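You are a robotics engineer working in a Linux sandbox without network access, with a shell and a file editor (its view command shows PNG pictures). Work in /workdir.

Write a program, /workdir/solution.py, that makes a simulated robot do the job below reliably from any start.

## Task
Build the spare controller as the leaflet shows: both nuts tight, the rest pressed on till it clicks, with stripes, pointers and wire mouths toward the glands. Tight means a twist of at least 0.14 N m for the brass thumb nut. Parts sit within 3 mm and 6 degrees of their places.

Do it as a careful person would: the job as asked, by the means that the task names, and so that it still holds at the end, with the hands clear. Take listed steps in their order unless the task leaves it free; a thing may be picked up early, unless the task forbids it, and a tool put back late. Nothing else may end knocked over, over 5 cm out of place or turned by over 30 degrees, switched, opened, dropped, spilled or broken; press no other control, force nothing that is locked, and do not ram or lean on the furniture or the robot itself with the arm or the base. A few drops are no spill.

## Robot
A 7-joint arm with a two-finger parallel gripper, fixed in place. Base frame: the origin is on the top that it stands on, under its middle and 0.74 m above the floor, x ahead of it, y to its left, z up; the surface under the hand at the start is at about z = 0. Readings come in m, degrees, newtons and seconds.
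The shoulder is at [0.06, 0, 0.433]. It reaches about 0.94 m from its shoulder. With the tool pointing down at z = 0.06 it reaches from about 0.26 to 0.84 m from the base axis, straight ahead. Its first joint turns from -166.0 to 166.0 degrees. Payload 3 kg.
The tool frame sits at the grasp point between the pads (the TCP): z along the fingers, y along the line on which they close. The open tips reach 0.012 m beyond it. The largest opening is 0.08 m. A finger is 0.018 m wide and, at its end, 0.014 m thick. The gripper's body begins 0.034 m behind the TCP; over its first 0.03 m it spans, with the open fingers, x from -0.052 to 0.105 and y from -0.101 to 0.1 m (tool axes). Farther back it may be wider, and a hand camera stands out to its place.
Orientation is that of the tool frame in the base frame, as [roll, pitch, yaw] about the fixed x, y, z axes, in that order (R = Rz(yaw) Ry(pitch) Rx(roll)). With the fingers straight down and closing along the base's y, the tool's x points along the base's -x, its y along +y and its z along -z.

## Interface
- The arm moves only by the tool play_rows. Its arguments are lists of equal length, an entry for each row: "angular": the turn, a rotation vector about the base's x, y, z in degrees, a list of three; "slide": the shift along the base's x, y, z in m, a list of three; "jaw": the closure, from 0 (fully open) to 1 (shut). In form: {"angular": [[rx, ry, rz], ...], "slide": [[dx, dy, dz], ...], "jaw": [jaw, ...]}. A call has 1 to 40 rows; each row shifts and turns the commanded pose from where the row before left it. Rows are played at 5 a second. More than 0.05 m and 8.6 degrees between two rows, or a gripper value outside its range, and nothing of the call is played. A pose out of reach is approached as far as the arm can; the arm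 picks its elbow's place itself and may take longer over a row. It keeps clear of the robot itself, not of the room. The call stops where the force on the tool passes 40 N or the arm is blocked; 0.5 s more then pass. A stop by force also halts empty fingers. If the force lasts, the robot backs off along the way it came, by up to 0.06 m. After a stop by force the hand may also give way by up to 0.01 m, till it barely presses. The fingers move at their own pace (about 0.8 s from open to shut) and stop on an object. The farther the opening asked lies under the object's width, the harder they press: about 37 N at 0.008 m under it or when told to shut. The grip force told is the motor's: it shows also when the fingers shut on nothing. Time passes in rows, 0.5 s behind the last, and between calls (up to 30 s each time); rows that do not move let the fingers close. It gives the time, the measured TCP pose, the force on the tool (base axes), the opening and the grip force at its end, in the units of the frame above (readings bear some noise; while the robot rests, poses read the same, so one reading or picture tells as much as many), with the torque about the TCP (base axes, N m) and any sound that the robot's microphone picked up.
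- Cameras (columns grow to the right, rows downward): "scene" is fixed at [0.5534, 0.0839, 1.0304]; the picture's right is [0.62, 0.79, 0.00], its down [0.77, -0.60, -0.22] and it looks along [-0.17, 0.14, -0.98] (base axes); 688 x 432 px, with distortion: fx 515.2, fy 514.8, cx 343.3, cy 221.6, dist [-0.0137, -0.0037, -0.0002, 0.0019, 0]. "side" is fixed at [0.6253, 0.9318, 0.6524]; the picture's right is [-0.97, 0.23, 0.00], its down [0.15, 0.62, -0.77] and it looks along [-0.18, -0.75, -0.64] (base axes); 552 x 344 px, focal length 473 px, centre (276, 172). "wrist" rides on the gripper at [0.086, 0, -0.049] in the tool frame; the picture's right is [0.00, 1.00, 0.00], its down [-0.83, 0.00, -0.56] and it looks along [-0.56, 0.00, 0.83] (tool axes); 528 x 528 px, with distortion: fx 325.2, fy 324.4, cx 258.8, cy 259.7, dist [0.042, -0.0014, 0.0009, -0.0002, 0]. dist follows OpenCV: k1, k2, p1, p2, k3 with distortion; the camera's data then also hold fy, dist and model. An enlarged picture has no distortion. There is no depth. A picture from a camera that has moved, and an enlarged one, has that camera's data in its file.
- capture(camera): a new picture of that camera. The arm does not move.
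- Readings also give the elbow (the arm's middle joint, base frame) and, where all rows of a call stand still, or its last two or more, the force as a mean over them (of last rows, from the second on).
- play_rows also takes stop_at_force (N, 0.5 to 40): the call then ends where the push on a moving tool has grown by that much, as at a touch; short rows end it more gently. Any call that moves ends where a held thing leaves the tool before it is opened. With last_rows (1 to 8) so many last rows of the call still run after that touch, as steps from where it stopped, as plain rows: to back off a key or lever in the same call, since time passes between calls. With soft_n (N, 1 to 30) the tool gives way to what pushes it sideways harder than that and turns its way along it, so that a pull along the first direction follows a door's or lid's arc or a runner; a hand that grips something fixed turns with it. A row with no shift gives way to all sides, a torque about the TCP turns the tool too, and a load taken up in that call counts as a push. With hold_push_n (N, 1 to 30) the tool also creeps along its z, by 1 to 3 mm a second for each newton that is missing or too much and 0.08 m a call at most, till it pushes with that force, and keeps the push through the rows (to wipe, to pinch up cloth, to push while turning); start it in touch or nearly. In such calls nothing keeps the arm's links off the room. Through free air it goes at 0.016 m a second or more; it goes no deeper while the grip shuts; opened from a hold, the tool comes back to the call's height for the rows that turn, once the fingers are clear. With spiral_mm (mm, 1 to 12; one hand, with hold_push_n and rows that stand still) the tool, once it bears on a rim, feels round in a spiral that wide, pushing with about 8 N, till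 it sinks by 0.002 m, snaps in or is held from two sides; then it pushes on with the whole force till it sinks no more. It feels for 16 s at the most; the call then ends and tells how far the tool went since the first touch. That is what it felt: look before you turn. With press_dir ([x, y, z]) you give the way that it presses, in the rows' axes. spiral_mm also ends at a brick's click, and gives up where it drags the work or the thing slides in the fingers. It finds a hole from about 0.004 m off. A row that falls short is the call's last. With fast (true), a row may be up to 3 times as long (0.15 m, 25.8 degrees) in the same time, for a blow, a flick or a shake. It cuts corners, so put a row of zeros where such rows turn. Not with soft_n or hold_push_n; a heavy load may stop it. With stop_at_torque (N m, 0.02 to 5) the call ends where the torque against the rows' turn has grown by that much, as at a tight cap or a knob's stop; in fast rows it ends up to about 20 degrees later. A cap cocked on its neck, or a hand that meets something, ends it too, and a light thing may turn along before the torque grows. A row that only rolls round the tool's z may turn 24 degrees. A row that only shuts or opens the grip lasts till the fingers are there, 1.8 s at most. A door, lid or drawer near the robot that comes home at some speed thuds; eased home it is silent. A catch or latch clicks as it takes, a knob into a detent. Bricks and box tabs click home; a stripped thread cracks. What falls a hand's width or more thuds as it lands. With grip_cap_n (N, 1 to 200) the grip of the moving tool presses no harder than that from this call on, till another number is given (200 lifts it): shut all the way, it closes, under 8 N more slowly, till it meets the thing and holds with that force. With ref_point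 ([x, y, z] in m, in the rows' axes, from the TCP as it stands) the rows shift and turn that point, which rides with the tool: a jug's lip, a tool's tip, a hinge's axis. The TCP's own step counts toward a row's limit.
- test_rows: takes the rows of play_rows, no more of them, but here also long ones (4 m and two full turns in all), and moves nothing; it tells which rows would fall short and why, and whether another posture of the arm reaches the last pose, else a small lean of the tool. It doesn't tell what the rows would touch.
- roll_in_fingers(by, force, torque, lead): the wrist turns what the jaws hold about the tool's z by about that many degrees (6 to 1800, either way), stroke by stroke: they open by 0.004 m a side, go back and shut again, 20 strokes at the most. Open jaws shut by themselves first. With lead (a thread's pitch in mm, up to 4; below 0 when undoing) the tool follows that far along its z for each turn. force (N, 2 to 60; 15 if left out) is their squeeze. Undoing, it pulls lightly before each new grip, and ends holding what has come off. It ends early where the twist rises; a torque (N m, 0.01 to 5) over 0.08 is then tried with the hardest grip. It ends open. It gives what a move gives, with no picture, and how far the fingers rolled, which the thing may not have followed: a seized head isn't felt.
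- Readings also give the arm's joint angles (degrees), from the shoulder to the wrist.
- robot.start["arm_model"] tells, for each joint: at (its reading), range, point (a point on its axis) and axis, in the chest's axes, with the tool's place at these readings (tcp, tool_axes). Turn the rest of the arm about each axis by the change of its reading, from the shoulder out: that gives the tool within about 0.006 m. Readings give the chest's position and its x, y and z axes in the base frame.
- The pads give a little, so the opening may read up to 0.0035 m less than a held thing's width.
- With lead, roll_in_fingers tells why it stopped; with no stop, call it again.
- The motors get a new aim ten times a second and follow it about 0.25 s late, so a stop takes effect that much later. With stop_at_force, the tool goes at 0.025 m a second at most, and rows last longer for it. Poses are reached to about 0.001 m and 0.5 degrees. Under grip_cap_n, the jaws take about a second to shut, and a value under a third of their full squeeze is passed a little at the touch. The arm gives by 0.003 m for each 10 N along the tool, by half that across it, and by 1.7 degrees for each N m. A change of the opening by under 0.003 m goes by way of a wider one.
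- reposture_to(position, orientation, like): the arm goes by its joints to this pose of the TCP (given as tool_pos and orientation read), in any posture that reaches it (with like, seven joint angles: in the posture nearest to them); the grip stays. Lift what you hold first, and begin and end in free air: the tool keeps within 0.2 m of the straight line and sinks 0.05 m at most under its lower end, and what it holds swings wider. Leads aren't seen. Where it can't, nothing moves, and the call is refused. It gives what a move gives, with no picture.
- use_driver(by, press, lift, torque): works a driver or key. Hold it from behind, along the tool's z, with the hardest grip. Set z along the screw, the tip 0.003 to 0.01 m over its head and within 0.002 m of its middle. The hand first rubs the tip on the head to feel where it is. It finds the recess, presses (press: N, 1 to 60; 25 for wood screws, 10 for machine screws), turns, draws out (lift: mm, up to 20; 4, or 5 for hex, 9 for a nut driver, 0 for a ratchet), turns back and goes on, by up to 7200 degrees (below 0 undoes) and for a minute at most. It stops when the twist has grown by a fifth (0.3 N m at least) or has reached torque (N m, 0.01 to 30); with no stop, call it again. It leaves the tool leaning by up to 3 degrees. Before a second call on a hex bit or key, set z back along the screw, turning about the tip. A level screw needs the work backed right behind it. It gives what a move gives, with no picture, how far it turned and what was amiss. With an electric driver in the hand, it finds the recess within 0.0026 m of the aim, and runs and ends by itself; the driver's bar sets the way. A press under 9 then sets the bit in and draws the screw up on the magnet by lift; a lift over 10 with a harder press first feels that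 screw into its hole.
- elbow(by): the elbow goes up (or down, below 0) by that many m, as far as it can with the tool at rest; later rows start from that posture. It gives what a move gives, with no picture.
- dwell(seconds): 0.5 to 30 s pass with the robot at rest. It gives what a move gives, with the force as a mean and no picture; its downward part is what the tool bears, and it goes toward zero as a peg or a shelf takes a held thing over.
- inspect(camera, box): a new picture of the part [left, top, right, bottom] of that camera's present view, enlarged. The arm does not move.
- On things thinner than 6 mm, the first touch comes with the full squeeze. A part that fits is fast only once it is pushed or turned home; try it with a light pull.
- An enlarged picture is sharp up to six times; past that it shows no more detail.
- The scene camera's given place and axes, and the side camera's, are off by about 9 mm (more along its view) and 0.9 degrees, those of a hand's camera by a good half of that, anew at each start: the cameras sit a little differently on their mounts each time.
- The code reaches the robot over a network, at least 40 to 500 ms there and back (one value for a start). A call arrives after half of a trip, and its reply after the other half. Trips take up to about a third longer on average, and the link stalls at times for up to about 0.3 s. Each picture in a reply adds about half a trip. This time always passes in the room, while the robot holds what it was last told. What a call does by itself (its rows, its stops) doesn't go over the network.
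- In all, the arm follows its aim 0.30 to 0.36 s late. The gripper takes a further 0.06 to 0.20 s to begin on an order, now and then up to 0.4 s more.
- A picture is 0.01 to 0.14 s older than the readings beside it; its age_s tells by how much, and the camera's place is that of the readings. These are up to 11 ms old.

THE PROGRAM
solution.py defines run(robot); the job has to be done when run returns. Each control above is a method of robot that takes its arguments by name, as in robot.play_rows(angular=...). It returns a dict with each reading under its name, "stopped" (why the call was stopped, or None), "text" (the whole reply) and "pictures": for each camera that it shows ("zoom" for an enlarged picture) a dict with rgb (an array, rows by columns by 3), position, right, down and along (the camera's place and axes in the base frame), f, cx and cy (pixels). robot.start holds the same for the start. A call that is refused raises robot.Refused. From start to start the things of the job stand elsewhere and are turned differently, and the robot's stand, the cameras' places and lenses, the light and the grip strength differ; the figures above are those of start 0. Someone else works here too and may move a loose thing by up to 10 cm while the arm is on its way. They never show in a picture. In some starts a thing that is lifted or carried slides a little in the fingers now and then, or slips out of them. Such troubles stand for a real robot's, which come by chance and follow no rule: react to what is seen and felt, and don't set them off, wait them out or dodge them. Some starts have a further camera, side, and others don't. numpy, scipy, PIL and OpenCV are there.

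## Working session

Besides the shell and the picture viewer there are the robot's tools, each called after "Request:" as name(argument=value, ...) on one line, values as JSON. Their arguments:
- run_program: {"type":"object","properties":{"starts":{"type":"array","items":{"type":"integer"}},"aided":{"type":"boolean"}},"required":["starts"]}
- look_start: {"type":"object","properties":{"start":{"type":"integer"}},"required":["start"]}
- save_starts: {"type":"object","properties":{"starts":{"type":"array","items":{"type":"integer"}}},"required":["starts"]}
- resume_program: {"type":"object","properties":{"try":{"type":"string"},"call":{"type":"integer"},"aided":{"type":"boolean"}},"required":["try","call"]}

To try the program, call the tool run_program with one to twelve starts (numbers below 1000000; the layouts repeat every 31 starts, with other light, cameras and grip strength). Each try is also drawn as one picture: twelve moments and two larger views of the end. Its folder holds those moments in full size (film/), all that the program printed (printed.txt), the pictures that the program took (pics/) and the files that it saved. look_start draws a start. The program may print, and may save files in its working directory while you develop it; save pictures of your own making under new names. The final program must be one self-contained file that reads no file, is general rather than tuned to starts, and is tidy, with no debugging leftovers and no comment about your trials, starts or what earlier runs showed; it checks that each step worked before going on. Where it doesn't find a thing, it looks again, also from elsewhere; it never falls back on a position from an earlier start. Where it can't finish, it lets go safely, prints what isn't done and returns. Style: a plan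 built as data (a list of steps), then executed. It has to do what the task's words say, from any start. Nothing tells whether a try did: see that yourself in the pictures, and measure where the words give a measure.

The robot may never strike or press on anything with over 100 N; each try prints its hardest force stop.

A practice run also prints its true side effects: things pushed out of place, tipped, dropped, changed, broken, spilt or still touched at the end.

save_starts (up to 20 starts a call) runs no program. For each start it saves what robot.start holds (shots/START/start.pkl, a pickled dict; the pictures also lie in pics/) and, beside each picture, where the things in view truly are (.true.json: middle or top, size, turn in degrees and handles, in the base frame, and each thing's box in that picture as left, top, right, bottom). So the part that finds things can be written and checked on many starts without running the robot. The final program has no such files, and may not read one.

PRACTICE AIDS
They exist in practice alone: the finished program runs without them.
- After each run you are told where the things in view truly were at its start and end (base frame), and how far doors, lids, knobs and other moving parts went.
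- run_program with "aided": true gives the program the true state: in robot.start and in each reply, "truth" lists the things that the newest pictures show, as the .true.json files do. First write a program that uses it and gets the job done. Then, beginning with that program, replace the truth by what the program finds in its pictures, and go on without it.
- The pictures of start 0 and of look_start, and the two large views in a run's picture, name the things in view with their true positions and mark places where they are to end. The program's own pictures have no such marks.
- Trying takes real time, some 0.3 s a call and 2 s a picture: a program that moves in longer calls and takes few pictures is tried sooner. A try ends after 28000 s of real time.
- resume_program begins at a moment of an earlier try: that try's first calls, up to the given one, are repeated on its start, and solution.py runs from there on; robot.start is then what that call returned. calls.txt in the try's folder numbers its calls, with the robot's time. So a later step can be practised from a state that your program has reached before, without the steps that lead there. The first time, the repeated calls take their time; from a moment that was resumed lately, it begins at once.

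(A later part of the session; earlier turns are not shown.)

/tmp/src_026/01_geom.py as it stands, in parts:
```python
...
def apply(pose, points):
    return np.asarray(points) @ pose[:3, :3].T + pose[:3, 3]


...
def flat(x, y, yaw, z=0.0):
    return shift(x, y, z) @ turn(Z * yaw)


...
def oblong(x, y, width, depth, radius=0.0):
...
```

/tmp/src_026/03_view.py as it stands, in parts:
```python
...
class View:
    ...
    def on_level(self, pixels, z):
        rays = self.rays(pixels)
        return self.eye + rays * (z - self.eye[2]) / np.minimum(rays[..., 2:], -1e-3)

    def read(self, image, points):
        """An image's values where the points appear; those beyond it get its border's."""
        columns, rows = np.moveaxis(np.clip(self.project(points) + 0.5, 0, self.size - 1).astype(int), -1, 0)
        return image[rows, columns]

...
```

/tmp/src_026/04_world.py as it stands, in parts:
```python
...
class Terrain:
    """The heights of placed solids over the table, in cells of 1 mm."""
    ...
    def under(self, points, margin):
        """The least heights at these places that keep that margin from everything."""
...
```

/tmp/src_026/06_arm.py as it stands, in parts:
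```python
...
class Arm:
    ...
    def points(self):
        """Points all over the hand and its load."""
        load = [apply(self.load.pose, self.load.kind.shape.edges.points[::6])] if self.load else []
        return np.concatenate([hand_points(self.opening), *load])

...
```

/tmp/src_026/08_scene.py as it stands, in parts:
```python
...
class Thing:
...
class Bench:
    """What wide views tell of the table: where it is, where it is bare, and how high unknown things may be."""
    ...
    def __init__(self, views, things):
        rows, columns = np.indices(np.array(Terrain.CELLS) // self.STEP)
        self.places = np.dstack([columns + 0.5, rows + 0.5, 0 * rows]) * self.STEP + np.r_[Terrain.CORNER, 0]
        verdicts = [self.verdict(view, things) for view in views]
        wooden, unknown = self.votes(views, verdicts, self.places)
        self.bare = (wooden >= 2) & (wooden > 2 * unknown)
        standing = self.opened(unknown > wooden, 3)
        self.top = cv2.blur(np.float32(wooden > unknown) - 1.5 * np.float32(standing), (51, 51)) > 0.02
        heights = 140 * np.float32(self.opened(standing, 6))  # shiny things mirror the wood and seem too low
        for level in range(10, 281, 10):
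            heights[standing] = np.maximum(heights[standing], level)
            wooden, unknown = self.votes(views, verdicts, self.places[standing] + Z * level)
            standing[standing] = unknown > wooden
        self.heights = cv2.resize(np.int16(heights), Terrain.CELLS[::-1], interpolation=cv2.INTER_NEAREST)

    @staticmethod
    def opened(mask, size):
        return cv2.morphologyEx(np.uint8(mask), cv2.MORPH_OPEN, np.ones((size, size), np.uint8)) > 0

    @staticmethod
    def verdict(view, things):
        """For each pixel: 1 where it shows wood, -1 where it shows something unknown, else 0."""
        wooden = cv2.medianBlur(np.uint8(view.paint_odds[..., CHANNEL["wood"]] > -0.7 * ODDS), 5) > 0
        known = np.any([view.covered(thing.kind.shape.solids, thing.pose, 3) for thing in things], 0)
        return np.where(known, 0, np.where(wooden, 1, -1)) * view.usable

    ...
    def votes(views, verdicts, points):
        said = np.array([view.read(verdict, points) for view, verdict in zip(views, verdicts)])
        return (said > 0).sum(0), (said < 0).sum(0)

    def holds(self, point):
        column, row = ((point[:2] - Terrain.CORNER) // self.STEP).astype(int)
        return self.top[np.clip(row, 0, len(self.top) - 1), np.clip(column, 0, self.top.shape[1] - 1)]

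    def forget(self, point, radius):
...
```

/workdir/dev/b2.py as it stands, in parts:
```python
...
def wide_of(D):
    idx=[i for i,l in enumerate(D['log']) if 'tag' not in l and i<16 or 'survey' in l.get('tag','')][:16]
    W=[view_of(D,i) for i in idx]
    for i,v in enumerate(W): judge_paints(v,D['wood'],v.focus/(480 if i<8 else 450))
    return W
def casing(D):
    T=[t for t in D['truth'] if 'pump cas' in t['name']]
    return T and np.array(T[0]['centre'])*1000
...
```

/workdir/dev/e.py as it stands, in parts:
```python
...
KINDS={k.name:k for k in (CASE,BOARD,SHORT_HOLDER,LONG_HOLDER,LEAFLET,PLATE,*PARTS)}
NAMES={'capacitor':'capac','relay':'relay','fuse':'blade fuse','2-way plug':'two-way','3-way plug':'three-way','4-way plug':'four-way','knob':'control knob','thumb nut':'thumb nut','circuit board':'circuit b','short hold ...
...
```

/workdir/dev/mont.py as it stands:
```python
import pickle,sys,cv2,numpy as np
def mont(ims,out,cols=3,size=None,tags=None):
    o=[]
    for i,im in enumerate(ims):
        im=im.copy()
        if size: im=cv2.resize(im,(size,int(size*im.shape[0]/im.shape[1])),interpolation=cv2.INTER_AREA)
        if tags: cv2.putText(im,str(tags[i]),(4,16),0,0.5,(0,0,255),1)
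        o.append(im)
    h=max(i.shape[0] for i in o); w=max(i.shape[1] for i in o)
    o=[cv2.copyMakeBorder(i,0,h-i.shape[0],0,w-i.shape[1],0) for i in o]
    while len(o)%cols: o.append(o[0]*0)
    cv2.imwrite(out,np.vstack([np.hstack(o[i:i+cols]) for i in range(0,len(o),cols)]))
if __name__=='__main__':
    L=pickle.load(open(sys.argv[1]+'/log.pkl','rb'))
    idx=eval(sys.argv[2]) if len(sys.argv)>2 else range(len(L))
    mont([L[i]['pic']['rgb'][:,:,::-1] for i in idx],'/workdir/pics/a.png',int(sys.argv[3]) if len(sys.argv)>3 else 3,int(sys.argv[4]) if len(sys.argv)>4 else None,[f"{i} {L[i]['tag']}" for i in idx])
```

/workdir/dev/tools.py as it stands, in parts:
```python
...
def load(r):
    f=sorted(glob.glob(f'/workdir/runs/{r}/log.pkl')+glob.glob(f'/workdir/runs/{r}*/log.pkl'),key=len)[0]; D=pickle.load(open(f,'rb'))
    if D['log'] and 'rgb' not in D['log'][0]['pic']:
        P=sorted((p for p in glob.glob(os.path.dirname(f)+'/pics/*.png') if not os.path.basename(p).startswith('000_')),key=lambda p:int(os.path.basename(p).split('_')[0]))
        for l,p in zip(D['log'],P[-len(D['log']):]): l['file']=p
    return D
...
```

```bash
cd /workdir; cat src/10*.py src/11*.py
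```

```text
# ---------------------------------------------------------------- handling

def in_seat(kind, pose, seat):
    """Whether a thing at that pose is home in a seat. Pins set a part's turn, so it only has to be the right way round."""
    x, y, z = apply(inverse(seat), pose[:3, 3])
    level = angle(pose[:3, 2], seat[:3, 2]) < 4.5
    return np.hypot(x, y) < 3.2 and abs(z) < 2.2 and level and unlikeness(kind, pose, seat) < (20 if len(kind.pins) else 5.5)


def on_stud(_, pose, seat):
    x, y, z = apply(inverse(seat), pose[:3, 3])
    return np.hypot(x, y) < 4 and z < 9 and angle(pose[:3, 2], seat[:3, 2]) < 12


class Fitter:
    """Takes things up, turns them and puts them in their places."""

    LIGHT, GENTLE, FIRM = 4, 15, 200  # limits of the grip: for a swivel, for a rough hold, and none
    PRESS, HARD_PRESS = 24, 32  # the forces with which a part is pressed home: in the fingers, and under their tips
    TIGHT = 0.2  # the twist for a nut, in N m

    def __init__(self, robot):
        self.arm = Arm(robot)
        self.scene = Scene(self.arm)
        self.planner = Planner(self.scene)

    def go_over(self, tool):
        try:
            self.scene.go(above(tool))
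        except Unreachable:
            self.planner.failed.append(tool)
            raise

    def come_down(self, tool, short):
        """From above, stop that far short of a pose and get exactly over it."""
        if self.arm.feel(above(tool, short), 5, 4) > 3:
            self.planner.failed.append(tool)
            raise Trouble("something is under the hand")
        self.arm.settle(above(tool, short))

    def close_on(self, thing, hold, spare):
        """Lower the open fingers round a thing and shut them; tell whether they hold it."""
        arm, tool = self.arm, thing.pose @ inverse(hold.pose)
        self.come_down(tool, 30)
        if arm.feel(tool, 4, 2) > 3:
            return False
        if arm.stopped:
            arm.rise(0.8)
        arm.grip(0, self.GENTLE if hold.rough else self.FIRM)
        square = -4 < arm.opening - hold.width < 2.5
        if not (square or thing.kind in PARTS and 5 < arm.opening < hold.width + 2 * spare - 1):
            arm.grip(hold.width + 2 * spare)
            return False
        pose = shift(apply(inverse(arm.pose), tool[:3, 3]) * (1, 0, 1)) @ hold.pose
        arm.load = Hold(thing.kind, pose, None if square and not hold.rough else arm.opening)
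        return True

    def pick(self, grasp):
        arm, scene, thing, hold = self.arm, self.scene, grasp.thing, grasp.hold
        self.go_over(thing.pose @ inverse(hold.pose))
        arm.grip(hold.width + 2 * grasp.spare)
        scene.confirm(thing)
        if not self.close_on(thing, hold, grasp.spare):
            self.planner.failed.append(thing.pose @ inverse(hold.pose))
            scene.lose(thing, "wasn't caught by the fingers")
        scene.things.remove(thing)
        arm.rise(12, step=4)
        plate, outward = Terrain([(PLATE.bulk, np.eye(4))]), unit(thing.centre * (1, 1, 0))
        corners = apply(thing.pose, thing.kind.shape.corners)
        clear = next(by for by in itertools.count(0, 5) if plate.under(corners + by * outward, 6).max() < 50)
        if clear:  # it lies partly under the robot's plate
            arm.glide(above(arm.aim, 15), shift(clear * outward) @ above(arm.aim, 15), step=5, stop_at_force=5)
        arm.rise(HOVER - 12, step=12)

    def examine(self, sure=True):
        """Bring the hold up to date. It turns rough if it isn't square, or if it is neither seen nor sure."""
        arm, kind = self.arm, self.arm.load.kind
        pose, support = self.scene.measure_hold()
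        hold = Hold(kind, pose if support > 0.18 else arm.load.pose)
        known = (sure or support > 0.18) and abs(arm.opening + 1 - hold.width) < 3.5
        arm.load = hold if known else Hold(kind, hold.pose, arm.opening)

    def swivel(self, path):
        """Turn the load upright in a light grip by stroking its pins against the case's wall."""
        arm, lean = self.arm, self.arm.load.lean
        self.come_down(path[0], 0)
        arm.grip(0, self.LIGHT)
        arm.glide(*path[1:], step=5, bend=5, stop_at_force=10)
        arm.grip(0, self.FIRM)
        arm.load = arm.load.swivelled(lean)
        arm.rise(HOVER, step=12)
        self.examine(sure=False)
        if arm.load.lean > max(lean / 2, 20):
            self.planner.failed.append(path[0])

    def let_go(self, spare):
        """Open the fingers by that much on each side and lift the hand; the load is then a thing on its own."""
        arm = self.arm
        arm.relax()
        thing, width, arm.load = self.scene.add(arm.load.kind, arm.pose @ arm.load.pose), arm.load.width, None
        arm.grip(max(width, arm.opening) + 2 * spare)
        arm.rise(24, step=4)
        arm.rise(HOVER - 24, step=12)
        return thing

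    def set_down(self):
        """Put the load on a clear piece of the table."""
        arm, tool = self.arm, self.planner.resting_place(self.arm.load)
        self.go_over(tool)
        arm.feel(above(tool, 14 if arm.load.rough else 8), 4, 4)
        if not arm.stopped:
            arm.feel(above(tool, -6), 2.5, 1)
        self.scene.restudy(self.let_go(5))

    def enter(self, seat, within):
        """Lower the load into or onto its seat, feeling for the way in; tell whether it got that near."""
        arm, hold = self.arm, self.arm.load
        tool = seat @ inverse(hold.pose)
        self.come_down(tool, hold.kind.entry + 3)
        if arm.feel(above(tool, -1), 4, 1) > within:
            arm.play(arm.STILL.repeat(3, 0), hold_push_n=10, spiral_mm=4, press_dir=[0, 0, -1])
            arm.aim = arm.pose
        x, y, z = arm.pose[:3, 3] - tool[:3, 3]
        return -3 < z < within and np.hypot(x, y) < 4.5

    def press_in(self, seat):
        """Enter the load and press it down; tell whether it clicked or at least stayed firm in the fingers."""
        arm, hold = self.arm, self.arm.load
        arm.clicked, level = False, (seat @ inverse(hold.pose))[2, 3]
        if not (self.enter(seat, hold.kind.entry - 2) or arm.clicked):
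            return False
        arm.feel(above(arm.aim, level - 11 - arm.aim[2, 3]), self.PRESS, 1)
        arm.relax()
        return arm.clicked or arm.pose[2, 3] > level - 2

    def bring(self, seats, put):
        """Get the load into one of the seats by that means and return the seat, or else park it or set it down."""
        arm, scene, examined, holder, swivels, misses = self.arm, self.scene, False, None, 0, 0
        for _ in range(14):
            way, tools = self.planner.next_move(arm.load, seats, swivels)
            kind, place = arm.load.kind, tools[0] @ arm.load.pose
            if way == "table" or misses == 3:
                break
            if way == "holder" and not holder:
                holder = scene.of(HOLDERS[kind][0])[0]
                scene.restudy(holder)
            elif not (examined and max(gap(above(tools[0]), arm.pose)) < 10):
                self.go_over(tools[0])
                self.examine()
                examined = True
            elif way == "swivel":
                self.swivel(tools)
                examined, swivels = False, swivels + 1
            elif way == "seat" and put(place):
                return place
            elif way == "holder" and self.enter(place, kind.entry - 3):
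                return scene.restudy(self.let_go(4))
            else:
                arm.rise(30, step=6)
                if misses:
                    self.planner.failed.append(tools[0])
                examined, misses = False, misses + 1
        return self.set_down()

    def fetch(self, things, seats=(), put=None):
        """Take up the handiest of these things and bring it to a seat, which is returned, or out of the way."""
        seats = ways_round(things[0].kind, seats)
        grasp = min((self.planner.grasp_for(thing, seats) for thing in things), key=lambda grasp: grasp.cost)
        if grasp.cost == np.inf:
            self.scene.lose(grasp.thing, "leaves the fingers no room")
        self.pick(grasp)
        return self.bring(seats, put)

    def press_with_tips(self, part, seat):
        """Press a part home with the shut fingers."""
        arm, top = self.arm, apply(seat, Z * (part.kind.size[2] + TIP))
        tools = np.array([shift(top) @ pointing_down(side) for side in range(0, 360, 15)])
        terrain = self.scene.terrain(part)
        tool = self.planner.handiest(tools, sunk(terrain, tools, 0, 1) + sunk(terrain, tools, 0, 4) / 10)
        self.go_over(tool)
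        arm.grip(0, self.FIRM)
        self.come_down(tool, part.kind.entry + 6)
        arm.feel(above(tool, -13), self.HARD_PRESS, 1)
        arm.glide(above(tool), step=6)

    def screw(self, seat):
        """Run down the nut that sits on its stud; tell whether it got tight."""
        arm = self.arm
        tools = np.array([seat @ shift(0, 0, 28.5) @ pointing_down(side) for side in range(0, 360, 30)])
        tool = self.planner.handiest(tools, sunk(self.scene.terrain(*self.scene.of(NUT)), tools, 30, 0))
        self.go_over(tool)
        arm.grip(30)
        self.come_down(tool, 0)
        for _ in range(6):
            stopped = arm.note(arm.robot.roll_in_fingers(by=720, lead=1.0, torque=self.TIGHT))
            arm.aim = arm.pose
            if stopped:
                break
            if arm.pose[2, 3] < tool[2, 3] - 4.5:  # the tips keep clear of the sockets and the rim
                arm.rise(2.5, rest=1)
        arm.grip(34)
        arm.rise(HOVER, step=8)
        return "torque asked for" in stopped

    def sits(self, thing, seat, count=2):
        """Whether new views show a thing in its seat; a doubt is put to more views. A thing not near it is lost."""
        scene, kind, views = self.scene, thing.kind, []
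        looks = scene.looks(apply(seat, kind.shape.middle), 250, 2 * kind.shape.radius + 30, slant=40)
        for _ in range(2):
            views += itertools.islice(looks, count)
            pose, seen = fit_seated(kind, seat, views, scene.around(thing.centre, but=thing))
            if seen and in_seat(kind, pose, seat):
                break
        if not seen:
            scene.lose(thing, "isn't in its place")
        thing.pose = pose
        return in_seat(kind, pose, seat)


# ---------------------------------------------------------------- the job

class Job(Fitter):
    """The steps of the leaflet. Each either ends with its work checked or raises Trouble."""

    ATTEMPTS = 10

    def take_stock(self):
        self.scene.take_stock()

    def on_site(self):
        """The loose parts that lie in the case or on the board."""
        sites = [(inverse(site.pose), (96, 65) if site.kind is CASE else (83, 52)) for site in self.scene.of(CASE, BOARD)]
        return [part for part in self.scene.loose(*PARTS)
                if any((np.abs(apply(back, part.centre)[:2]) < half).all() for back, half in sites)]

    def supply(self, kind, seats, put, is_in=in_seat):
        """Get a loose thing of that kind into one of the seats, clearing the site for it; return it and its seat."""
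        scene = self.scene
        for _ in range(12):
            for thing, seat in itertools.product(scene.loose(kind), seats):
                if is_in(kind, thing.pose, seat):
                    self.arm.clicked = False
                    return thing, seat
            if strays := [part for part in self.on_site() if part.kind is not kind]:
                self.fetch(strays)
                continue
            if not scene.loose(kind):
                scene.search_table()
            if not scene.loose(kind):
                raise Trouble(f"no {kind.name} is to be seen")
            if kind is BOARD:
                scene.restudy(scene.loose(BOARD)[0])
            seat = self.fetch(self.on_site() or scene.loose(kind), seats, put)
            if seat is not None:
                return self.let_go(2.2 if put == self.press_in else 4), seat
        raise Trouble(f"no way was found to get the {kind.name} into its place")

    def free_seats(self, kind, places):
        seats = [self.scene.of(BOARD)[0].pose @ shift(place) for place in places]
        taken = [part.seat for part in self.scene.of(kind) if not part.loose]
        return [seat for seat in seats if all(gap(seat, other)[0] > 8 for other in taken)]

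    def set_board(self):
        board, seat = self.supply(BOARD, [self.scene.case.pose @ shift(0, 0, POST)], lambda seat: self.enter(seat, 3))
        if not self.sits(board, seat, 3):
            raise Trouble("the board doesn't lie on its posts")
        board.seat = seat

    def fasten(self, kind, *places):
        while seats := self.free_seats(kind, places):
            nut, seat = self.supply(kind, seats, lambda seat: self.enter(seat, 7), on_stud)
            tight = self.screw(seat)
            if not (self.sits(nut, seat) and tight):
                raise Trouble("the nut isn't tight on the board")
            nut.seat = seat

    def check_board(self):
        """Measure the board where the nuts have left it."""
        board = self.scene.of(BOARD)[0]
        views = self.scene.look(4, board.centre, 250, 240, spin=2)
        pose, seen = fit_seated(BOARD, board.pose, views, self.scene.around(board.centre, but=board))
        if not (seen and in_seat(BOARD, pose, board.seat)):
            raise Trouble("the board isn't seen on its posts")
        board.pose = pose

    def press_on(self, kind, *places):
        while seats := self.free_seats(kind, places):
            part, seat = self.supply(kind, seats, self.press_in)
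            if not (self.arm.clicked and self.sits(part, seat)):
                self.press_with_tips(part, seat)
                if not self.sits(part, seat):
                    raise Trouble(f"the {kind.name} doesn't sit in its place")
            part.seat = seat

    def check_parts(self, *steps):
        """Look the pressed parts over, and do these steps again for any that has left its seat."""
        scene = self.scene
        views = scene.look(3, scene.of(BOARD)[0].centre + 10 * Z, 230, 190)
        for part in [part for part in scene.of(*PARTS) if not part.loose and part.kind is not NUT]:
            pose, seen = fit_seated(part.kind, part.seat, views, scene.around(part.centre, but=part))
            if not (seen and in_seat(part.kind, pose, part.seat)):
                seat, part.seat = part.seat, None
                part.seat = seat if self.sits(part, seat) else None
        for step in steps:
            step.action(self, *step.arguments)

    def recover(self, place):
        """Get the hand empty, and look again at what lies round the place of a trouble."""
        place = self.arm.pose[:3, 3] if place is None else place
        if self.arm.load:
            self.set_down()
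        if self.scene.case:
            self.scene.search_round(place)

    def perform(self, step):
        """Do a step, recovering from what goes wrong; tell whether it got done."""
        trouble = None
        for _ in range(self.ATTEMPTS):
            try:
                if trouble:
                    self.recover(getattr(trouble, "place", None))
                step.action(self, *step.arguments)
                return True
            except (Trouble, self.arm.robot.Refused) as new:
                print(f"{step.title}: {new}")
                trouble = new.with_traceback(None)
        return False

    def withdraw(self):
        """Leave the hand empty and high above the table."""
        for _ in range(4):
            with contextlib.suppress(Trouble):
                if self.arm.load:
                    self.set_down()
                self.scene.go(turn(Z * heading(self.arm.pose[:3, 3])) @ shift(430, 0, 330) @ pointing_down(180), slack=40)
                return


def step(title, action, *arguments):
    return SimpleNamespace(title=title, action=action, arguments=arguments)


PRESSINGS = [  # places are in the board's frame
    step("both capacitors", Job.press_on, CAPACITOR, (-36, 33, SOCKET), (-4, 33, SOCKET)),
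    step("relay", Job.press_on, RELAY, (-52, -2, SOCKET)),
    step("fuse", Job.press_on, FUSE, (38, 0, SOCKET)),
    step("two-way plug", Job.press_on, PLUGS[2], (-50, -36, SOCKET)),
    step("three-way plug", Job.press_on, PLUGS[3], (-12, -36, SOCKET)),
    step("four-way plug", Job.press_on, PLUGS[4], (32, -36, SOCKET)),
    step("both knobs", Job.press_on, KNOB, (34, 34, 10.5), (66, 34, 10.5)),
]
PLAN = [
    step("find the things", Job.take_stock),
    step("board onto the studs", Job.set_board),
    step("both nuts tight", Job.fasten, NUT, *((x, y, 2) for x, y in STUDS)),
    step("check of the board", Job.check_board),
    *PRESSINGS,
    step("last check", Job.check_parts, *PRESSINGS),
]


def run(robot):
    job = Job(robot)
    left = list(itertools.dropwhile(job.perform, PLAN))
    job.withdraw()
    print("Not done: " + "; ".join(step.title for step in left) if left else "The controller is built.")
```

```bash
cd /workdir; cat dev/hook.py dev/e.py dev/b1.py dev/b2.py; ls runs | tail -30; df -h /workdir /tmp
```

```text
# ======== development only
import pickle,time,os,traceback,resource
np.set_printoptions(precision=2,suppress=True,linewidth=200)
LOG=[]; TRUTH={}; STATES={}; FULL=[]; RESUME=None; ONLY=None; LIMIT=3000; SAVED={}
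NAMES={'capacitor':'capac','relay':'relay','fuse':'blade fuse','2-way plug':'two-way','3-way plug':'three-way','4-way plug':'four-way','knob':'control knob','thumb nut':'thumb nut','circuit board':'circuit b','short holder':'short parts','long holder':'long parts'}
KINDS={k.name:k for k in (CASE,BOARD,SHORT_HOLDER,LONG_HOLDER,LEAFLET,PLATE,*PARTS)}
BORING=('t','tool_pos','orientation','contact_force','ft_torque','gripper_width','grasp_force','joint angles','elbow','chest position','chest axes','stops so far',"joints allow a turn about the tool's z of",'mean force')
class Enough(Exception): pass
class Spy:
    def __init__(s,r): s.r=r; s.start=r.start; s.Refused=r.Refused; s.n=0; s.truth=[]; s.t=0; s.tag=''; s.t0=r.start.get('t',0)
    def __getattr__(s,name):
        f=getattr(s.r,name)
        def call(**k):
            if s.t-s.t0>LIMIT: raise Enough()
            s.n+=1
            try: r=f(**k)
            except s.Refused as e: say('REFUSED',name,str(e)[:150]); raise
            s.t=r.get('t',s.t)
            if name in('capture','inspect'):
                s.truth=r.get('truth') or []
                for t in s.truth:
                    if 'centre' in t: TRUTH[t['name'],tuple(np.round(t['centre'],2))]=t
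                p=dict(list(r['pictures'].values())[0]); del p['rgb']; L=JOB.arm.load
                LOG.append(pickle.dumps(dict(n=s.n,pic=p,tool=pose_of(r) if 'tool_pos' in r else None,truth=s.truth,w=r.get('gripper_width'),load=L and (L.kind.name,L.pose),tag='/'.join(STACK),things=[(t.kind.name,t.pose) for t in JOB.scene.things])))
            else:
                o={a:b for a,b in k.items() if a not in('slide','angular','jaw','position','orientation','like')}; P=pose_of(r)
                FULL.append(f"{s.n} {s.t:.0f} {'/'.join(STACK[-2:])} {name if name!='play_rows' else len(k['jaw'])} {o or ''} {np.round(P[:3,3],1)} t{angle(-P[:3,2],Z):.0f} F{r['contact_force']} w{r['gripper_width']*1000:.1f} "+' | '.join(l for l in r['text'].split('\n') if l.split(':')[0] not in BORING)+f" ## J{np.round(r['joint angles']).astype(int).tolist()} T{r.get('ft_torque')} g{r.get('grasp_force')}")
            return r
        return call
def say(*a): _print(f'[{SPY.n} {SPY.t:.0f}]',*a,flush=True); FULL.append('>> '+' '.join(map(str,a)))
def note(*a): FULL.append('>> '+' '.join(map(str,a)))
_print=print; print=say
def versus(kind,pose):
    T=[t for t in SPY.truth if NAMES.get(kind.name,'??') in t['name'] and 'centre' in t]
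    if not T or pose is None: return ''
    c=apply(pose,kind.shape.middle); t=min(T,key=lambda t:np.linalg.norm(np.array(t['centre'])*1000-c))
    dy=(heading(pose[:3,0])-t['yaw']+180)%360-180; dy=0 if not kind.alike else (dy+90)%180-90 if kind.alike==180 else dy
    return f"err {(c-np.array(t['centre'])*1000).round(1)} yaw {dy:.0f} tilt {angle(pose[:3,2],Z):.0f}/{t['tilt']}"
STACK=[]
def wrap(owner,name,after=None,stack=False):
    f=owner[name] if isinstance(owner,dict) else getattr(owner,name)
    def g(*a,**k):
        if stack: STACK.append(name)
        try: r=f(*a,**k)
        finally:
            if stack: STACK.pop()
        if after: after(r,*a,**k)
        return r
    if isinstance(owner,dict): owner[name]=g
    else: setattr(owner,name,g)
def dump():
    scene=JOB.scene
    pickle.dump(dict(log=[pickle.loads(l) for l in LOG],truth=list(TRUTH.values()),nominal=scene.arm.mount,mount=scene.mount,wood=scene.wood,things=STATES[min(STATES)]['things'] if STATES else [(t.kind.name,t.pose,t.seat) for t in scene.things],start={k:v for k,v in SPY.start.items() if k!='pictures'},last=state('end')),open('log.pkl','wb'))
    pickle.dump(STATES,open('states.pkl','wb')); open('full.txt','w').write('\n'.join(FULL)+'\n')
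def state(title):
    S=JOB.scene; B=S.bench
    if B: return dict(title=title,things=[(t.kind.name,t.pose,t.seat) for t in S.things],mount=S.mount,nominal=JOB.arm.mount,wood=S.wood,heights=B.heights[::5,::5].copy(),bare=np.packbits(B.bare),top=np.packbits(B.top),aim=JOB.arm.aim,jaw=JOB.arm.jaw,start=START)
def restore(st):
    S=JOB.scene; S.things=[]
    for n,p,l in st['things']: S.add(KINDS[n],p).seat=l if isinstance(l,np.ndarray) else None
    S.case=S.of(CASE)[0]; S.mount=st['mount']; JOB.arm.mount=st['nominal']; S.wood=st['wood']; JOB.arm.jaw=st['jaw']
    B=S.bench=Bench.__new__(Bench); rows,columns=np.indices(np.array(Terrain.CELLS)//5); B.places=np.dstack([columns+.5,rows+.5,0*rows])*5+np.r_[Terrain.CORNER,0]
    B.heights=cv2.resize(np.int16(st['heights']),Terrain.CELLS[::-1],interpolation=cv2.INTER_NEAREST); B.bare,B.top=(np.unpackbits(st[k]).reshape(rows.shape)>0 for k in('bare','top'))
for n in 'come_down pick examine swivel let_go set_down enter press_in press_with_tips sits screw recover withdraw'.split(): wrap(Job,n,stack=True)
for n in 'go study restudy confirm survey survey_site'.split(): wrap(Scene,n,stack=True)
wrap(Arm,'relax',stack=True)
wrap(Arm,'settle',lambda r,s,g,**k: note('settled',twist_between(g,s.pose).round(2)),True)
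wrap(globals(),'calibrate',lambda r,p,v,n: note('calibrate',round(r[2],3),twist_between(n,r[1]).round(1),round(heading(r[0][:3,0]),1)))
wrap(globals(),'find_loose',lambda r,k,*a: note('flat',k.name,round(r[1],2),versus(k,r[0])))
LAST={}
wrap(globals(),'likeness',lambda r,*a: LAST.__setitem__('like',r))
wrap(globals(),'fit_edges',lambda r,*a,**k: LAST.__setitem__('fit',r))
wrap(globals(),'find_part',lambda r,*a,**k: LAST.__setitem__('part',r and round(r[0].support,2)))
def studied(r,s,place,paint): note('study',paint,place.round(),r and f"{r.kind.name} {r.centre.round()} t{angle(r.pose[:3,2],Z):.0f} {versus(r.kind,r.pose)} like {LAST['like'][paint]:.2f}",'sup',LAST.pop('part',None))
wrap(Scene,'study',studied)
def conf(f):
    def g(s,t):
        p=t.pose
        try: f(s,t)
        finally: note('confirm',t.kind.name,twist_between(p,LAST['fit'][0]).round(1),round(LAST['fit'][1].mean(),2),round(LAST['like'][t.kind.paint],2),versus(t.kind,t.pose))
    return g
Scene.confirm=conf(Scene.confirm)
def held(r,s):
    h=s.arm.load; k=h.kind; note('hold',k.name,'moved',twist_between(h.pose@shift(k.centre),r[0]@shift(k.centre)).round(1),round(r[1],2),f'lean {Hold(k,r[0]).lean:.0f}',versus(k,s.arm.pose@r[0]))
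wrap(Scene,'measure_hold',held)
wrap(globals(),'fit_seated',lambda r,k,seat,v,o: (note if r[1] and in_seat(k,r[0],seat) else say)('seated',k.name,len(v),r[1],twist_between(seat,r[0]).round(1),round(LAST['fit'][1].mean(),2),round(LAST['like'][k.paint],2),versus(k,r[0]),'click' if JOB.arm.clicked else ''))
wrap(Job,'enter',lambda r,s,seat,w: (note if r else say)('enter',s.arm.load.kind.name,r,twist_between(seat@inverse(s.arm.load.pose),s.arm.pose).round(1)))
def gf(r,s,t,*a): note('grasp',t.kind.name,t.centre.round(),f'{r.cost:.1f}',r.cost<np.inf and f"lean {r.hold.lean:.0f} w {r.hold.width:.0f} bite {r.hold.bite:.1f} spare {r.spare} {'ROUGH' if r.hold.rough else ''}")
wrap(Planner,'grasp_for',gf)
wrap(Planner,'next_move',lambda r,*a: note('move',r[0]))
wrap(Scene,'take_stock',lambda r,s: say('stock lacking',[k.name for k in s.lacking()],resource.getrusage(0).ru_maxrss//1000,'MB'))
def perf(f):
    def g(s,st):
        global RESUME
        if RESUME:
            if st.title!=RESUME['title']: return True
            restore(RESUME); RESUME=None
        if ONLY and ONLY[0]<=0: return True
        if ONLY: ONLY[0]-=1
        if s.scene.bench: STATES[SPY.n]=state(st.title)
        note('STEP',st.title,f'{SPY.t:.0f}'); r=f(s,st); dump(); return r
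    return g
Job.perform=perf(Job.perform)
_init=Job.__init__
def init(s,robot):
    global JOB; JOB=s; _init(s,robot)
Job.__init__=init
_run=run
def run(robot):
    global SPY,START
    SPY=Spy(robot); START={k:v for k,v in robot.start.items() if k not in('pictures','truth')}; t0=time.time(); c0=time.process_time()
    if RESUME:
        START=RESUME['start']; SPY.start={**robot.start,'arm_model':START['arm_model'],'chest position':START['chest position'],'pictures':{'wrist':START['lens']}}
    else: START['lens']={**robot.start['pictures']['wrist'],'rgb':np.zeros((528,528,0))}
    try: _run(SPY)
    except Enough: say('TIME LIMIT')
    except Exception: say(traceback.format_exc()[-1200:])
    finally: say('end',len(LOG),'pictures',round(time.time()-t0),'s real',round(time.process_time()-c0),'s cpu',resource.getrusage(0).ru_maxrss//1000,'MB'); dump()
import sys; sys.path.insert(0,'/workdir/dev')
from tools import *
use(globals())
import time
KINDS={k.name:k for k in (CASE,BOARD,SHORT_HOLDER,LONG_HOLDER,LEAFLET,PLATE,*PARTS)}
NAMES={'capacitor':'capac','relay':'relay','fuse':'blade fuse','2-way plug':'two-way','3-way plug':'three-way','4-way plug':'four-way','knob':'control knob','thumb nut':'thumb nut','circuit board':'circuit b','short holder':'short parts','long holder':'long parts'}
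def grid(ims,n,s):
    ims=[cv2.resize(i,(s,s),interpolation=cv2.INTER_AREA) for i in ims]; ims+=[ims[0]*0]*(-len(ims)%n)
    return np.vstack([np.hstack(ims[i:i+n]) for i in range(0,len(ims),n)])
def view_of(D,i,fringe=4.):
    l=D['log'][i]; p=pic_of(l); v=View(p,camera_pose(p)@inverse(D['nominal']),D['mount'])
    for s in (0,180): v.usable[v.covered(FINGER.solids,v.tool@turn(Z*s)@shift(0,(l['w'] if l['w'] is not None else .08)*500,0),fringe*v.focus/100)]=0
    return v
class FakeArm:
    def __init__(s,D): s.kinematics=Kinematics(D['start']); s.mount=D['nominal']; s.load=None; s.joints=np.array(D['start']['joint angles']); s.pose=pose_of(D['start'])
def scene_of(D,wide=True):
    S=Scene(FakeArm(D)); S.mount=D['mount']; S.wood=D['wood']; S.things=[Thing(KINDS[t[0]],t[1]) for t in D['things']]; S.case=S.of(CASE)[0]
    if wide:
        S.wide=[view_of(D,i) for i in range(20)]
        for i,v in enumerate(S.wide): judge_paints(v,S.wood,v.focus/(480 if i<8 else 400 if i<16 else 280))
        fixed=[t for t in S.things if t.kind not in PARTS]; S.claim(S.wide,fixed); S.bench=Bench(S.wide,fixed)
    return S
def truths(D,kind): return [np.array(t['centre'])*1000 for t in D['truth'] if NAMES[kind.name] in t['name']]
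from e import *
ims=[]
for r in sys.argv[1:]:
    D=load(r); st=D['last']; H=st['heights']; top=np.unpackbits(st['top']).reshape(H.shape)
    im=cv2.applyColorMap(np.uint8(np.clip(H*1.0,0,255)),cv2.COLORMAP_JET); im[H==0]=(90,90,90); im[(H==0)&(top>0)]=(140,180,200)
    im=cv2.resize(im,None,fx=2.5,fy=2.5,interpolation=cv2.INTER_NEAREST)
    px=lambda p:np.int32((np.array(p)[...,:2]-Terrain.CORNER)/2)
    for k,p,*_ in st['things']:
        for s in KINDS[k].shape.solids[:1] if k!='case' else CASE_BLOCK.solids: cv2.polylines(im,[cv2.convexHull(px(apply(p,s.corners)))],True,(0,0,0))
    for t in D['truth']:
        if not any(n in t['name'] for n in NAMES.values()):
            o=apply(flat(*np.array(t['centre'][:2])*1000,t['yaw']),np.c_[oblong(0,0,*np.array(t['size'][:2])*1000),np.zeros(4)]); cv2.polylines(im,[px(o)],True,(255,0,255)); cv2.putText(im,f"{t['name'][:8]} {t['size'][2]*1000:.0f}",tuple(px(o[0]).tolist()),0,.4,(255,0,255))
    cv2.putText(im,r,(5,165),0,.6,(255,255,255)); ims.append(im[150:-100,100:-50])
ims+=[ims[0]*0]*(-len(ims)%3)
cv2.imwrite('/tmp/p.png',np.vstack([np.hstack(ims[i:i+3]) for i in range(0,len(ims),3)]))
from e import *
def wide_of(D):
    idx=[i for i,l in enumerate(D['log']) if 'tag' not in l and i<16 or 'survey' in l.get('tag','')][:16]
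    W=[view_of(D,i) for i in idx]
    for i,v in enumerate(W): judge_paints(v,D['wood'],v.focus/(480 if i<8 else 450))
    return W
def casing(D):
    T=[t for t in D['truth'] if 'pump cas' in t['name']]
    return T and np.array(T[0]['centre'])*1000
if __name__=='__main__':
  ims=[]
  for r in sys.argv[1:]:
    D=load(r); W=wide_of(D); c=casing(D); things=[Thing(KINDS[t[0]],t[1]) for t in D['things']]
    print(r,c,apply(inverse([t.pose for t in things if t.kind is CASE][0]),c)); row=[]
    for v in sorted(W,key=lambda v:np.linalg.norm(v.eye-c)):
        if v.shows(c+Z*65) and len(row)<6:
            u=v.project(c); V=Bench.verdict(v,things); a=cv2.getRectSubPix(v.rgb[:,:,::-1].copy(),(160,160),tuple(u)); b=cv2.getRectSubPix(np.uint8((V+1)*127),(160,160),tuple(u))
            row+=[np.hstack([a,np.dstack([b]*3)])]
    ims.append(np.hstack(row+[row[0]*0]*(6-len(row))))
  cv2.imwrite('/tmp/p.png',np.vstack(ims))
021_start76
021_start77
021_start78
021_start79
021_start80
021_start81
021_start82
021_start83
021_start84
021_start85
021_start86
022_start0
023_start0
024_start0
024_start32
024_start33
024_start34
025_start0
025_start33
026_start93
026_start94
026_start95
026_start96
026_start97
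026_start98
026_start99
027_start94
028_start94
029_start94
zz
Filesystem      Size  Used Avail Use% Mounted on
/dev/vda        252G  4.4G   77G   6% /
/dev/vda        252G  4.4G   77G   6% /
```

```bash
cd /workdir/dev; export OMP_NUM_THREADS=1; time python3 b2.py 026_start93 026_start94 026_start95 026_start96 026_start98 026_start99; cat tools.py
```

```text
026_start93 [ 237. -216.   65.] [524.21  85.77  65.  ]
026_start94 [ 237. -216.   65.] [524.74  84.53  65.  ]
026_start95 [935. 370.  65.] [524.45  84.62  65.  ]
026_start96 [935. 420.  65.] [524.29  85.    65.  ]
026_start98 [935. 420.  65.] [524.92  85.9   65.  ]
026_start99 [420. -85.  65.] [525.97  85.81  65.  ]
import sys,glob,pickle,os
sys.path.insert(0,'/workdir/dev')
from mont import mont
def use(g,*pats):
    for f in sorted(glob.glob('/workdir/src/*.py')):
        if not pats or os.path.basename(f)[:2] in pats: exec(compile(open(f).read(),f,'exec'),g)
use(globals(),'01','02','03')
np.set_printoptions(precision=2,suppress=True,linewidth=200)
def load(r):
    f=sorted(glob.glob(f'/workdir/runs/{r}/log.pkl')+glob.glob(f'/workdir/runs/{r}*/log.pkl'),key=len)[0]; D=pickle.load(open(f,'rb'))
    if D['log'] and 'rgb' not in D['log'][0]['pic']:
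        P=sorted((p for p in glob.glob(os.path.dirname(f)+'/pics/*.png') if not os.path.basename(p).startswith('000_')),key=lambda p:int(os.path.basename(p).split('_')[0]))
        for l,p in zip(D['log'],P[-len(D['log']):]): l['file']=p
    return D
def pic_of(l):
    p=dict(l['pic']); p['rgb']=cv2.imdecode(p['rgb'],1) if 'rgb' in p else cv2.imread(l['file'])[:,:,::-1].copy(); return p
def draw(view,items,zoom=1,crop=None):
    im=cv2.resize(view.rgb[:,:,::-1],None,fx=zoom,fy=zoom,interpolation=cv2.INTER_CUBIC).copy()
    for shape,pose in items:
        p,s,a,_=shape.edges_seen(apply(inverse(pose),view.eye))
        for u in (view.project(apply(pose,p))+.5)*zoom-.5:
            if abs(u).max()<5000: cv2.circle(im,tuple(int(round(x*8)) for x in u),4,(255,0,255),-1,cv2.LINE_AA,3)
    if crop:
        shape,pose=items[0]; c=(view.project(apply(pose,shape.middle))*zoom).astype(int); r=int(shape.radius*crop*view.scale(pose[:3,3])*zoom)
        im=cv2.getRectSubPix(im,(2*r,2*r),(float(c[0]),float(c[1])))
    return im
def measure(make,par,free,groups,reaches=(3,2,1.5,1,.7,.5),spacing=1.0,mount=None):
    """groups: list of [pose, views, spread]; fits the named dims"""
    par=dict(par); free=list(free); p0=np.array([par[k] for k in free],float); n=len(free); guess=[g[0] for g in groups]
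    for reach in reaches:
        sh=Shape(make(par),spacing); D=[]; E0=ENDS(sh.solids); P=sh.edges.points; dv=E0[:,1]-E0[:,0]
        t=np.clip(np.einsum('nej,ej->ne',P[:,None]-E0[:,0],dv)/(dv**2).sum(1),0,1); eo=np.linalg.norm(E0[:,0]+t[...,None]*dv-P[:,None],axis=2).argmin(1); pw=t[np.arange(len(P)),eo]
        for k in free:
            d=(ENDS(make({**par,k:par[k]+.01}))-E0)[eo]/.01
            D.append(d[:,0]+(d[:,1]-d[:,0])*pw[:,None])
        D=np.array(D).reshape(n,-1,3); S=[[EdgeSearch(v,sh,g[0],reach) for v in g[1]] for g in groups]; dp=np.zeros(n); cur=np.array([par[k] for k in free],float)
        from scipy.spatial import cKDTree
        tree=cKDTree(P)
        for ss in S:
            for s in ss: s.seen=tree.query(s.points)[1] if len(s.points) else np.zeros(0,int)
        nv=sum(len(s) for s in S); off=np.zeros((nv,3))
        for width in reach*np.array([.8,.6,.45,.35,.3]):
            m=n+6*len(groups)+3*nv; N=np.zeros((m,m)); b=np.zeros(m); N[:n,:n]=np.eye(n)/4; b[:n]=(p0-cur-dp)/4; W=[]; vi=0
            for gi,g in enumerate(groups):
                sl=slice(n+6*gi,n+6*gi+6); pr=np.diag(np.array(g[2],float)**-2); N[sl,sl]+=pr; b[sl]+=pr@twist_between(g[0],guess[gi])
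                for s in S[gi]:
                    w=apply(g[0],s.points+np.einsum('k,knj->nj',dp,D[:,s.seen]))+off[vi]; mi,we=s.match(w,width)
                    J=np.zeros((len(w),m)); J[:,:n]=np.einsum('knj,nj->nk',D[:,s.seen]@g[0][:3,:3].T,s.across); J[:,sl]=s.slopes(w,g[0][:3,3])
                    o=n+6*len(groups)+3*vi; J[:,o:o+3]=s.across; k=len(w)*.02/width**2+1; N[o:o+3,o:o+3]+=np.eye(3)*k; b[o:o+3]-=off[vi]*k; vi+=1
                    N+=J.T*we@J/width**2; b+=J.T@(we*mi)/width**2; W.append(we)
            x=np.linalg.solve(N,b); dp+=x[:n]; off+=x[n+6*len(groups):].reshape(-1,3)
            for gi,g in enumerate(groups): g[0]=nudged(g[0],x[n+6*gi:n+6*gi+6])
        for k,d in zip(free,dp): par[k]+=d
    sd=np.sqrt(np.diag(np.linalg.inv(N)))[:n]
    print(' '.join(f"{k}={par[k]:.2f}"+('?' if s>.1 else '') for k,s in zip(free,sd)),'support',np.concatenate(W).mean().round(2))
    for g in groups: print('   pose',g[0][:3,3],Rotation.from_matrix(g[0][:3,:3]).as_euler('xyz',degrees=True))
    return par
def calib(shape,pose,views,mount,reaches=(4,3,2,1.5,1,.7,.5),spread=(20,20,1e-3,1e-3,1e-3,10)):
    guess=pose
    for reach in reaches:
        for v in views: v.pose=v.tool@mount
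        S=[EdgeSearch(v,shape,pose,reach) for v in views]
        for width in reach*np.array([.8,.6,.45,.35,.3]):
            N=np.diag(np.r_[spread,[10]*3,[2]*3].astype(float)**-2); b=N@np.r_[twist_between(pose,guess),twist_between(mount,NOM)]; W=[]
            for s in S:
                v=s.view; now=v.tool@mount; w=apply(v.pose@inverse(now)@pose,s.points); mi,we=s.match(w,width)
                J=np.c_[s.slopes(w,pose[:3,3]),-s.slopes(w,v.eye)@np.kron(np.eye(2),v.tool[:3,:3])]
                N+=J.T*we@J/width**2; b+=J.T@(we*mi)/width**2; W.append(we)
            x=np.linalg.solve(N,b); pose=nudged(pose,x[:6]); mount=nudged(mount,x[6:])
    for v in views: v.pose=v.tool@mount
    print('mount',twist_between(NOM,mount),'pose',pose[:3,3],heading(pose[:3,0]),np.array([w.mean() for w in W]))
    return pose,mount

NOM=shift(86,0,-49)@turn(Y*-34.2)@turn(Z*90)
def TP(l):
    T=shift(l['p']*1000); T[:3,:3]=l['R']; return T
def VW(l,M): return View(l['pic'],TP(l),M)
def G(p): return type('g',(),p)
def ENDS(solids): return np.concatenate([s.corners[s.edges[:,:2]] for s in solids])
real	0m12.102s
user	0m11.832s
sys	0m1.058s
```

View /tmp/p.png

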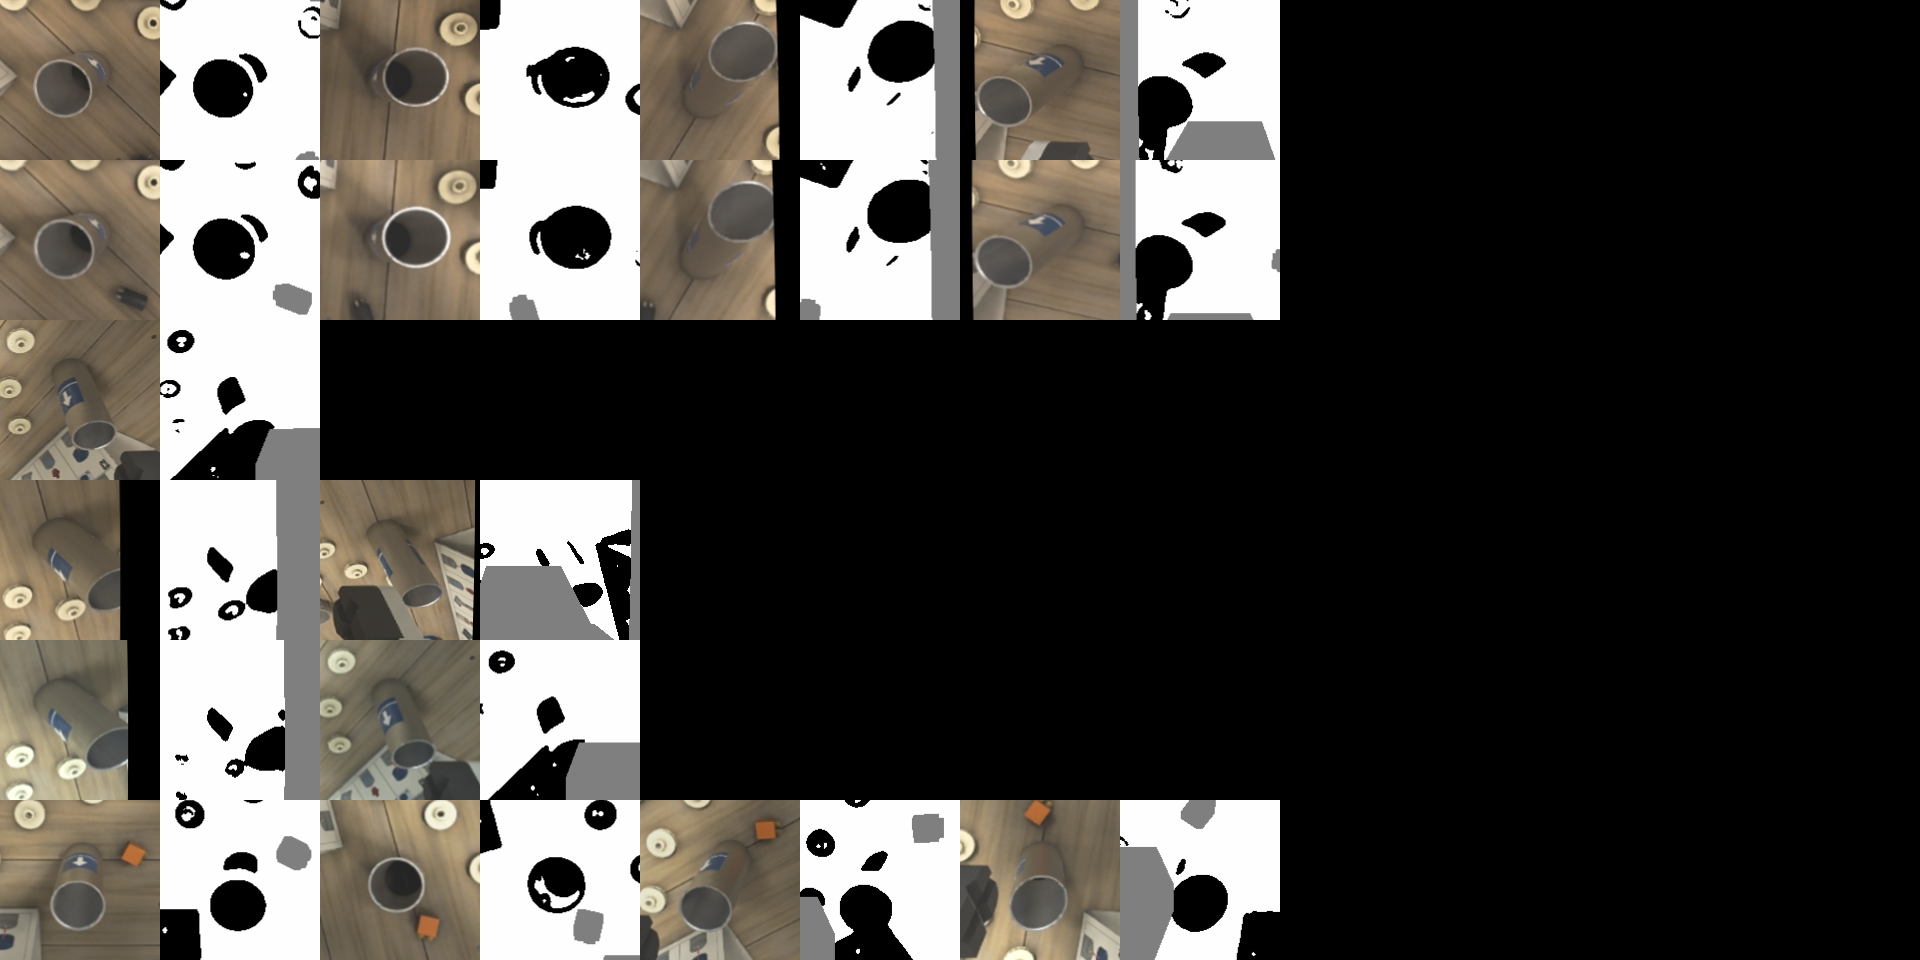

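```bash
cd /workdir; python3 - <<'E'
import re
p='src/08_scene.py'; s=open(p).read()
old=s[s.index("        heights = 140 * np.float32(self.opened(standing, 6))"):s.index("    @staticmethod\n    def opened")]
new='''        heights = 140 * np.float32(self.opened(standing, 6))  # shiny things mirror the wood and seem too low
        for view, verdict in zip(views, verdicts):
            verdict[(verdict < 0) & ~self.holds(view.on_level(np.indices(view.size).T, 0))] = 0
        for level in range(10, 281, 10):
            heights[standing] = np.maximum(heights[standing], level)
            wooden, unknown, aloft = np.zeros((3, *standing.shape), int)
            wooden[standing | self.top], unknown[standing | self.top] = self.votes(views, verdicts, self.places[standing | self.top] + Z * level)
            standing &= unknown > wooden
            aloft = self.opened((unknown >= 3) & (unknown > 2 * wooden), 4)
            heights[aloft] = np.maximum(heights[aloft], level + 10)
        self.heights = cv2.resize(np.int16(heights), Terrain.CELLS[::-1], interpolation=cv2.INTER_NEAREST)

'''
open('/tmp/new_bench.txt','w').write(new)
E
cat > dev/b3.py <<'E'
from e import *
from b2 import wide_of,casing
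import time
def picture(H,top,things,D,r):
    im=cv2.applyColorMap(np.uint8(np.clip(H*1.0,0,255)),cv2.COLORMAP_JET); im[H==0]=(90,90,90); im[(H==0)&(top>0)]=(140,180,200)
    im=cv2.resize(im,None,fx=2,fy=2,interpolation=cv2.INTER_NEAREST)
    px=lambda p:np.int32((np.array(p)[...,:2]-Terrain.CORNER)/2.5)
    for t in things:
        for s in t.kind.shape.solids[:1] if t.kind is not CASE else CASE_BLOCK.solids: cv2.polylines(im,[cv2.convexHull(px(apply(t.pose,s.corners)))],True,(0,0,0))
    for t in D['truth']:
        if not any(n in t['name'] for n in NAMES.values()):
            o=apply(flat(*np.array(t['centre'][:2])*1000,t['yaw']),np.c_[oblong(0,0,*np.array(t['size'][:2])*1000),np.zeros(4)]); cv2.polylines(im,[px(o)],True,(255,0,255))
    cv2.putText(im,r,(105,135),0,.6,(255,255,255)); return im[110:-80,100:-30]
ims=[]
for r in sys.argv[1:]:
    D=load(r); W=wide_of(D); things=[Thing(KINDS[t[0]],t[1]) for t in D['things']]
    t=time.time(); B=Bench(W,things); c=casing(D); print(r,round(time.time()-t,1),len(c) and (c, Terrain([],B.heights).under(c[None],0)))
    ims.append(picture(B.heights[::5,::5],B.top,things,D,r))
ims+=[ims[0]*0]*(-len(ims)%4)
cv2.imwrite('/tmp/p.png',np.vstack([np.hstack(ims[i:i+4]) for i in range(0,len(ims),4)]))
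E
python3 - <<'E'
p='/workdir/src/08_scene.py'; s=open(p).read()
old=s[s.index("        heights = 140 * np.float32(self.opened(standing, 6))"):s.index("    @staticmethod\n    def opened")]
new='''        heights = 140 * np.float32(self.opened(standing, 6))  # shiny things mirror the wood and seem too low
        on_top = [verdict * self.holds(view.on_level(np.indices(view.size).T, 0)) for view, verdict in zip(views, verdicts)]
        for level in range(10, 281, 10):
            heights[standing] = np.maximum(heights[standing], level)
            wooden, unknown = self.votes(views, verdicts, self.places[standing] + Z * level)
            standing[standing] = unknown > wooden
            wooden, unknown = self.votes(views, on_top, self.places[self.top] + Z * level)
            aloft = self.top.copy()  # of a shiny thing only the top may show
            aloft[aloft] = (unknown >= 3) & (unknown > 2 * wooden)
            heights = np.maximum(heights, (level + 10) * self.opened(aloft, 4))
        self.heights = cv2.resize(np.int16(heights), Terrain.CELLS[::-1], interpolation=cv2.INTER_NEAREST)

'''
s=s.replace(old,new)
s=s.replace('''    def holds(self, point):
        column, row = ((point[:2] - Terrain.CORNER) // self.STEP).astype(int)
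        return self.top[np.clip(row, 0, len(self.top) - 1), np.clip(column, 0, self.top.shape[1] - 1)]
''','''    def holds(self, points):
        columns, rows = np.moveaxis((points[..., :2] - Terrain.CORNER) // self.STEP, -1, 0).astype(int)
        return self.top[np.clip(rows, 0, len(self.top) - 1), np.clip(columns, 0, self.top.shape[1] - 1)]
''')
s=s.replace("return np.where(known, 0, np.where(wooden, 1, -1)) * view.usable","return np.int8(np.where(known, 0, np.where(wooden, 1, -1)) * view.usable)")
open(p,'w').write(s)
E
cd dev; export OMP_NUM_THREADS=1; python3 b3.py 026_start9{3,4,5,6,7,8,9} 021_start76
```

```text
026_start93 6.5 (array([ 237., -216.,   65.]), array([170.], dtype=float32))
026_start94 6.1 (array([ 237., -216.,   65.]), array([170.], dtype=float32))
026_start95 5.9 (array([935., 370.,  65.]), array([0.8], dtype=float32))
026_start96 6.6 (array([935., 420.,  65.]), array([0.8], dtype=float32))
026_start97 6.8 (array([885., 370.,  65.]), array([0.8], dtype=float32))
026_start98 6.9 (array([935., 420.,  65.]), array([0.8], dtype=float32))
026_start99 7.1 (array([420., -85.,  65.]), array([170.], dtype=float32))
021_start76 6.2 (array([ 887., -293.,   65.]), array([0.8], dtype=float32))
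```

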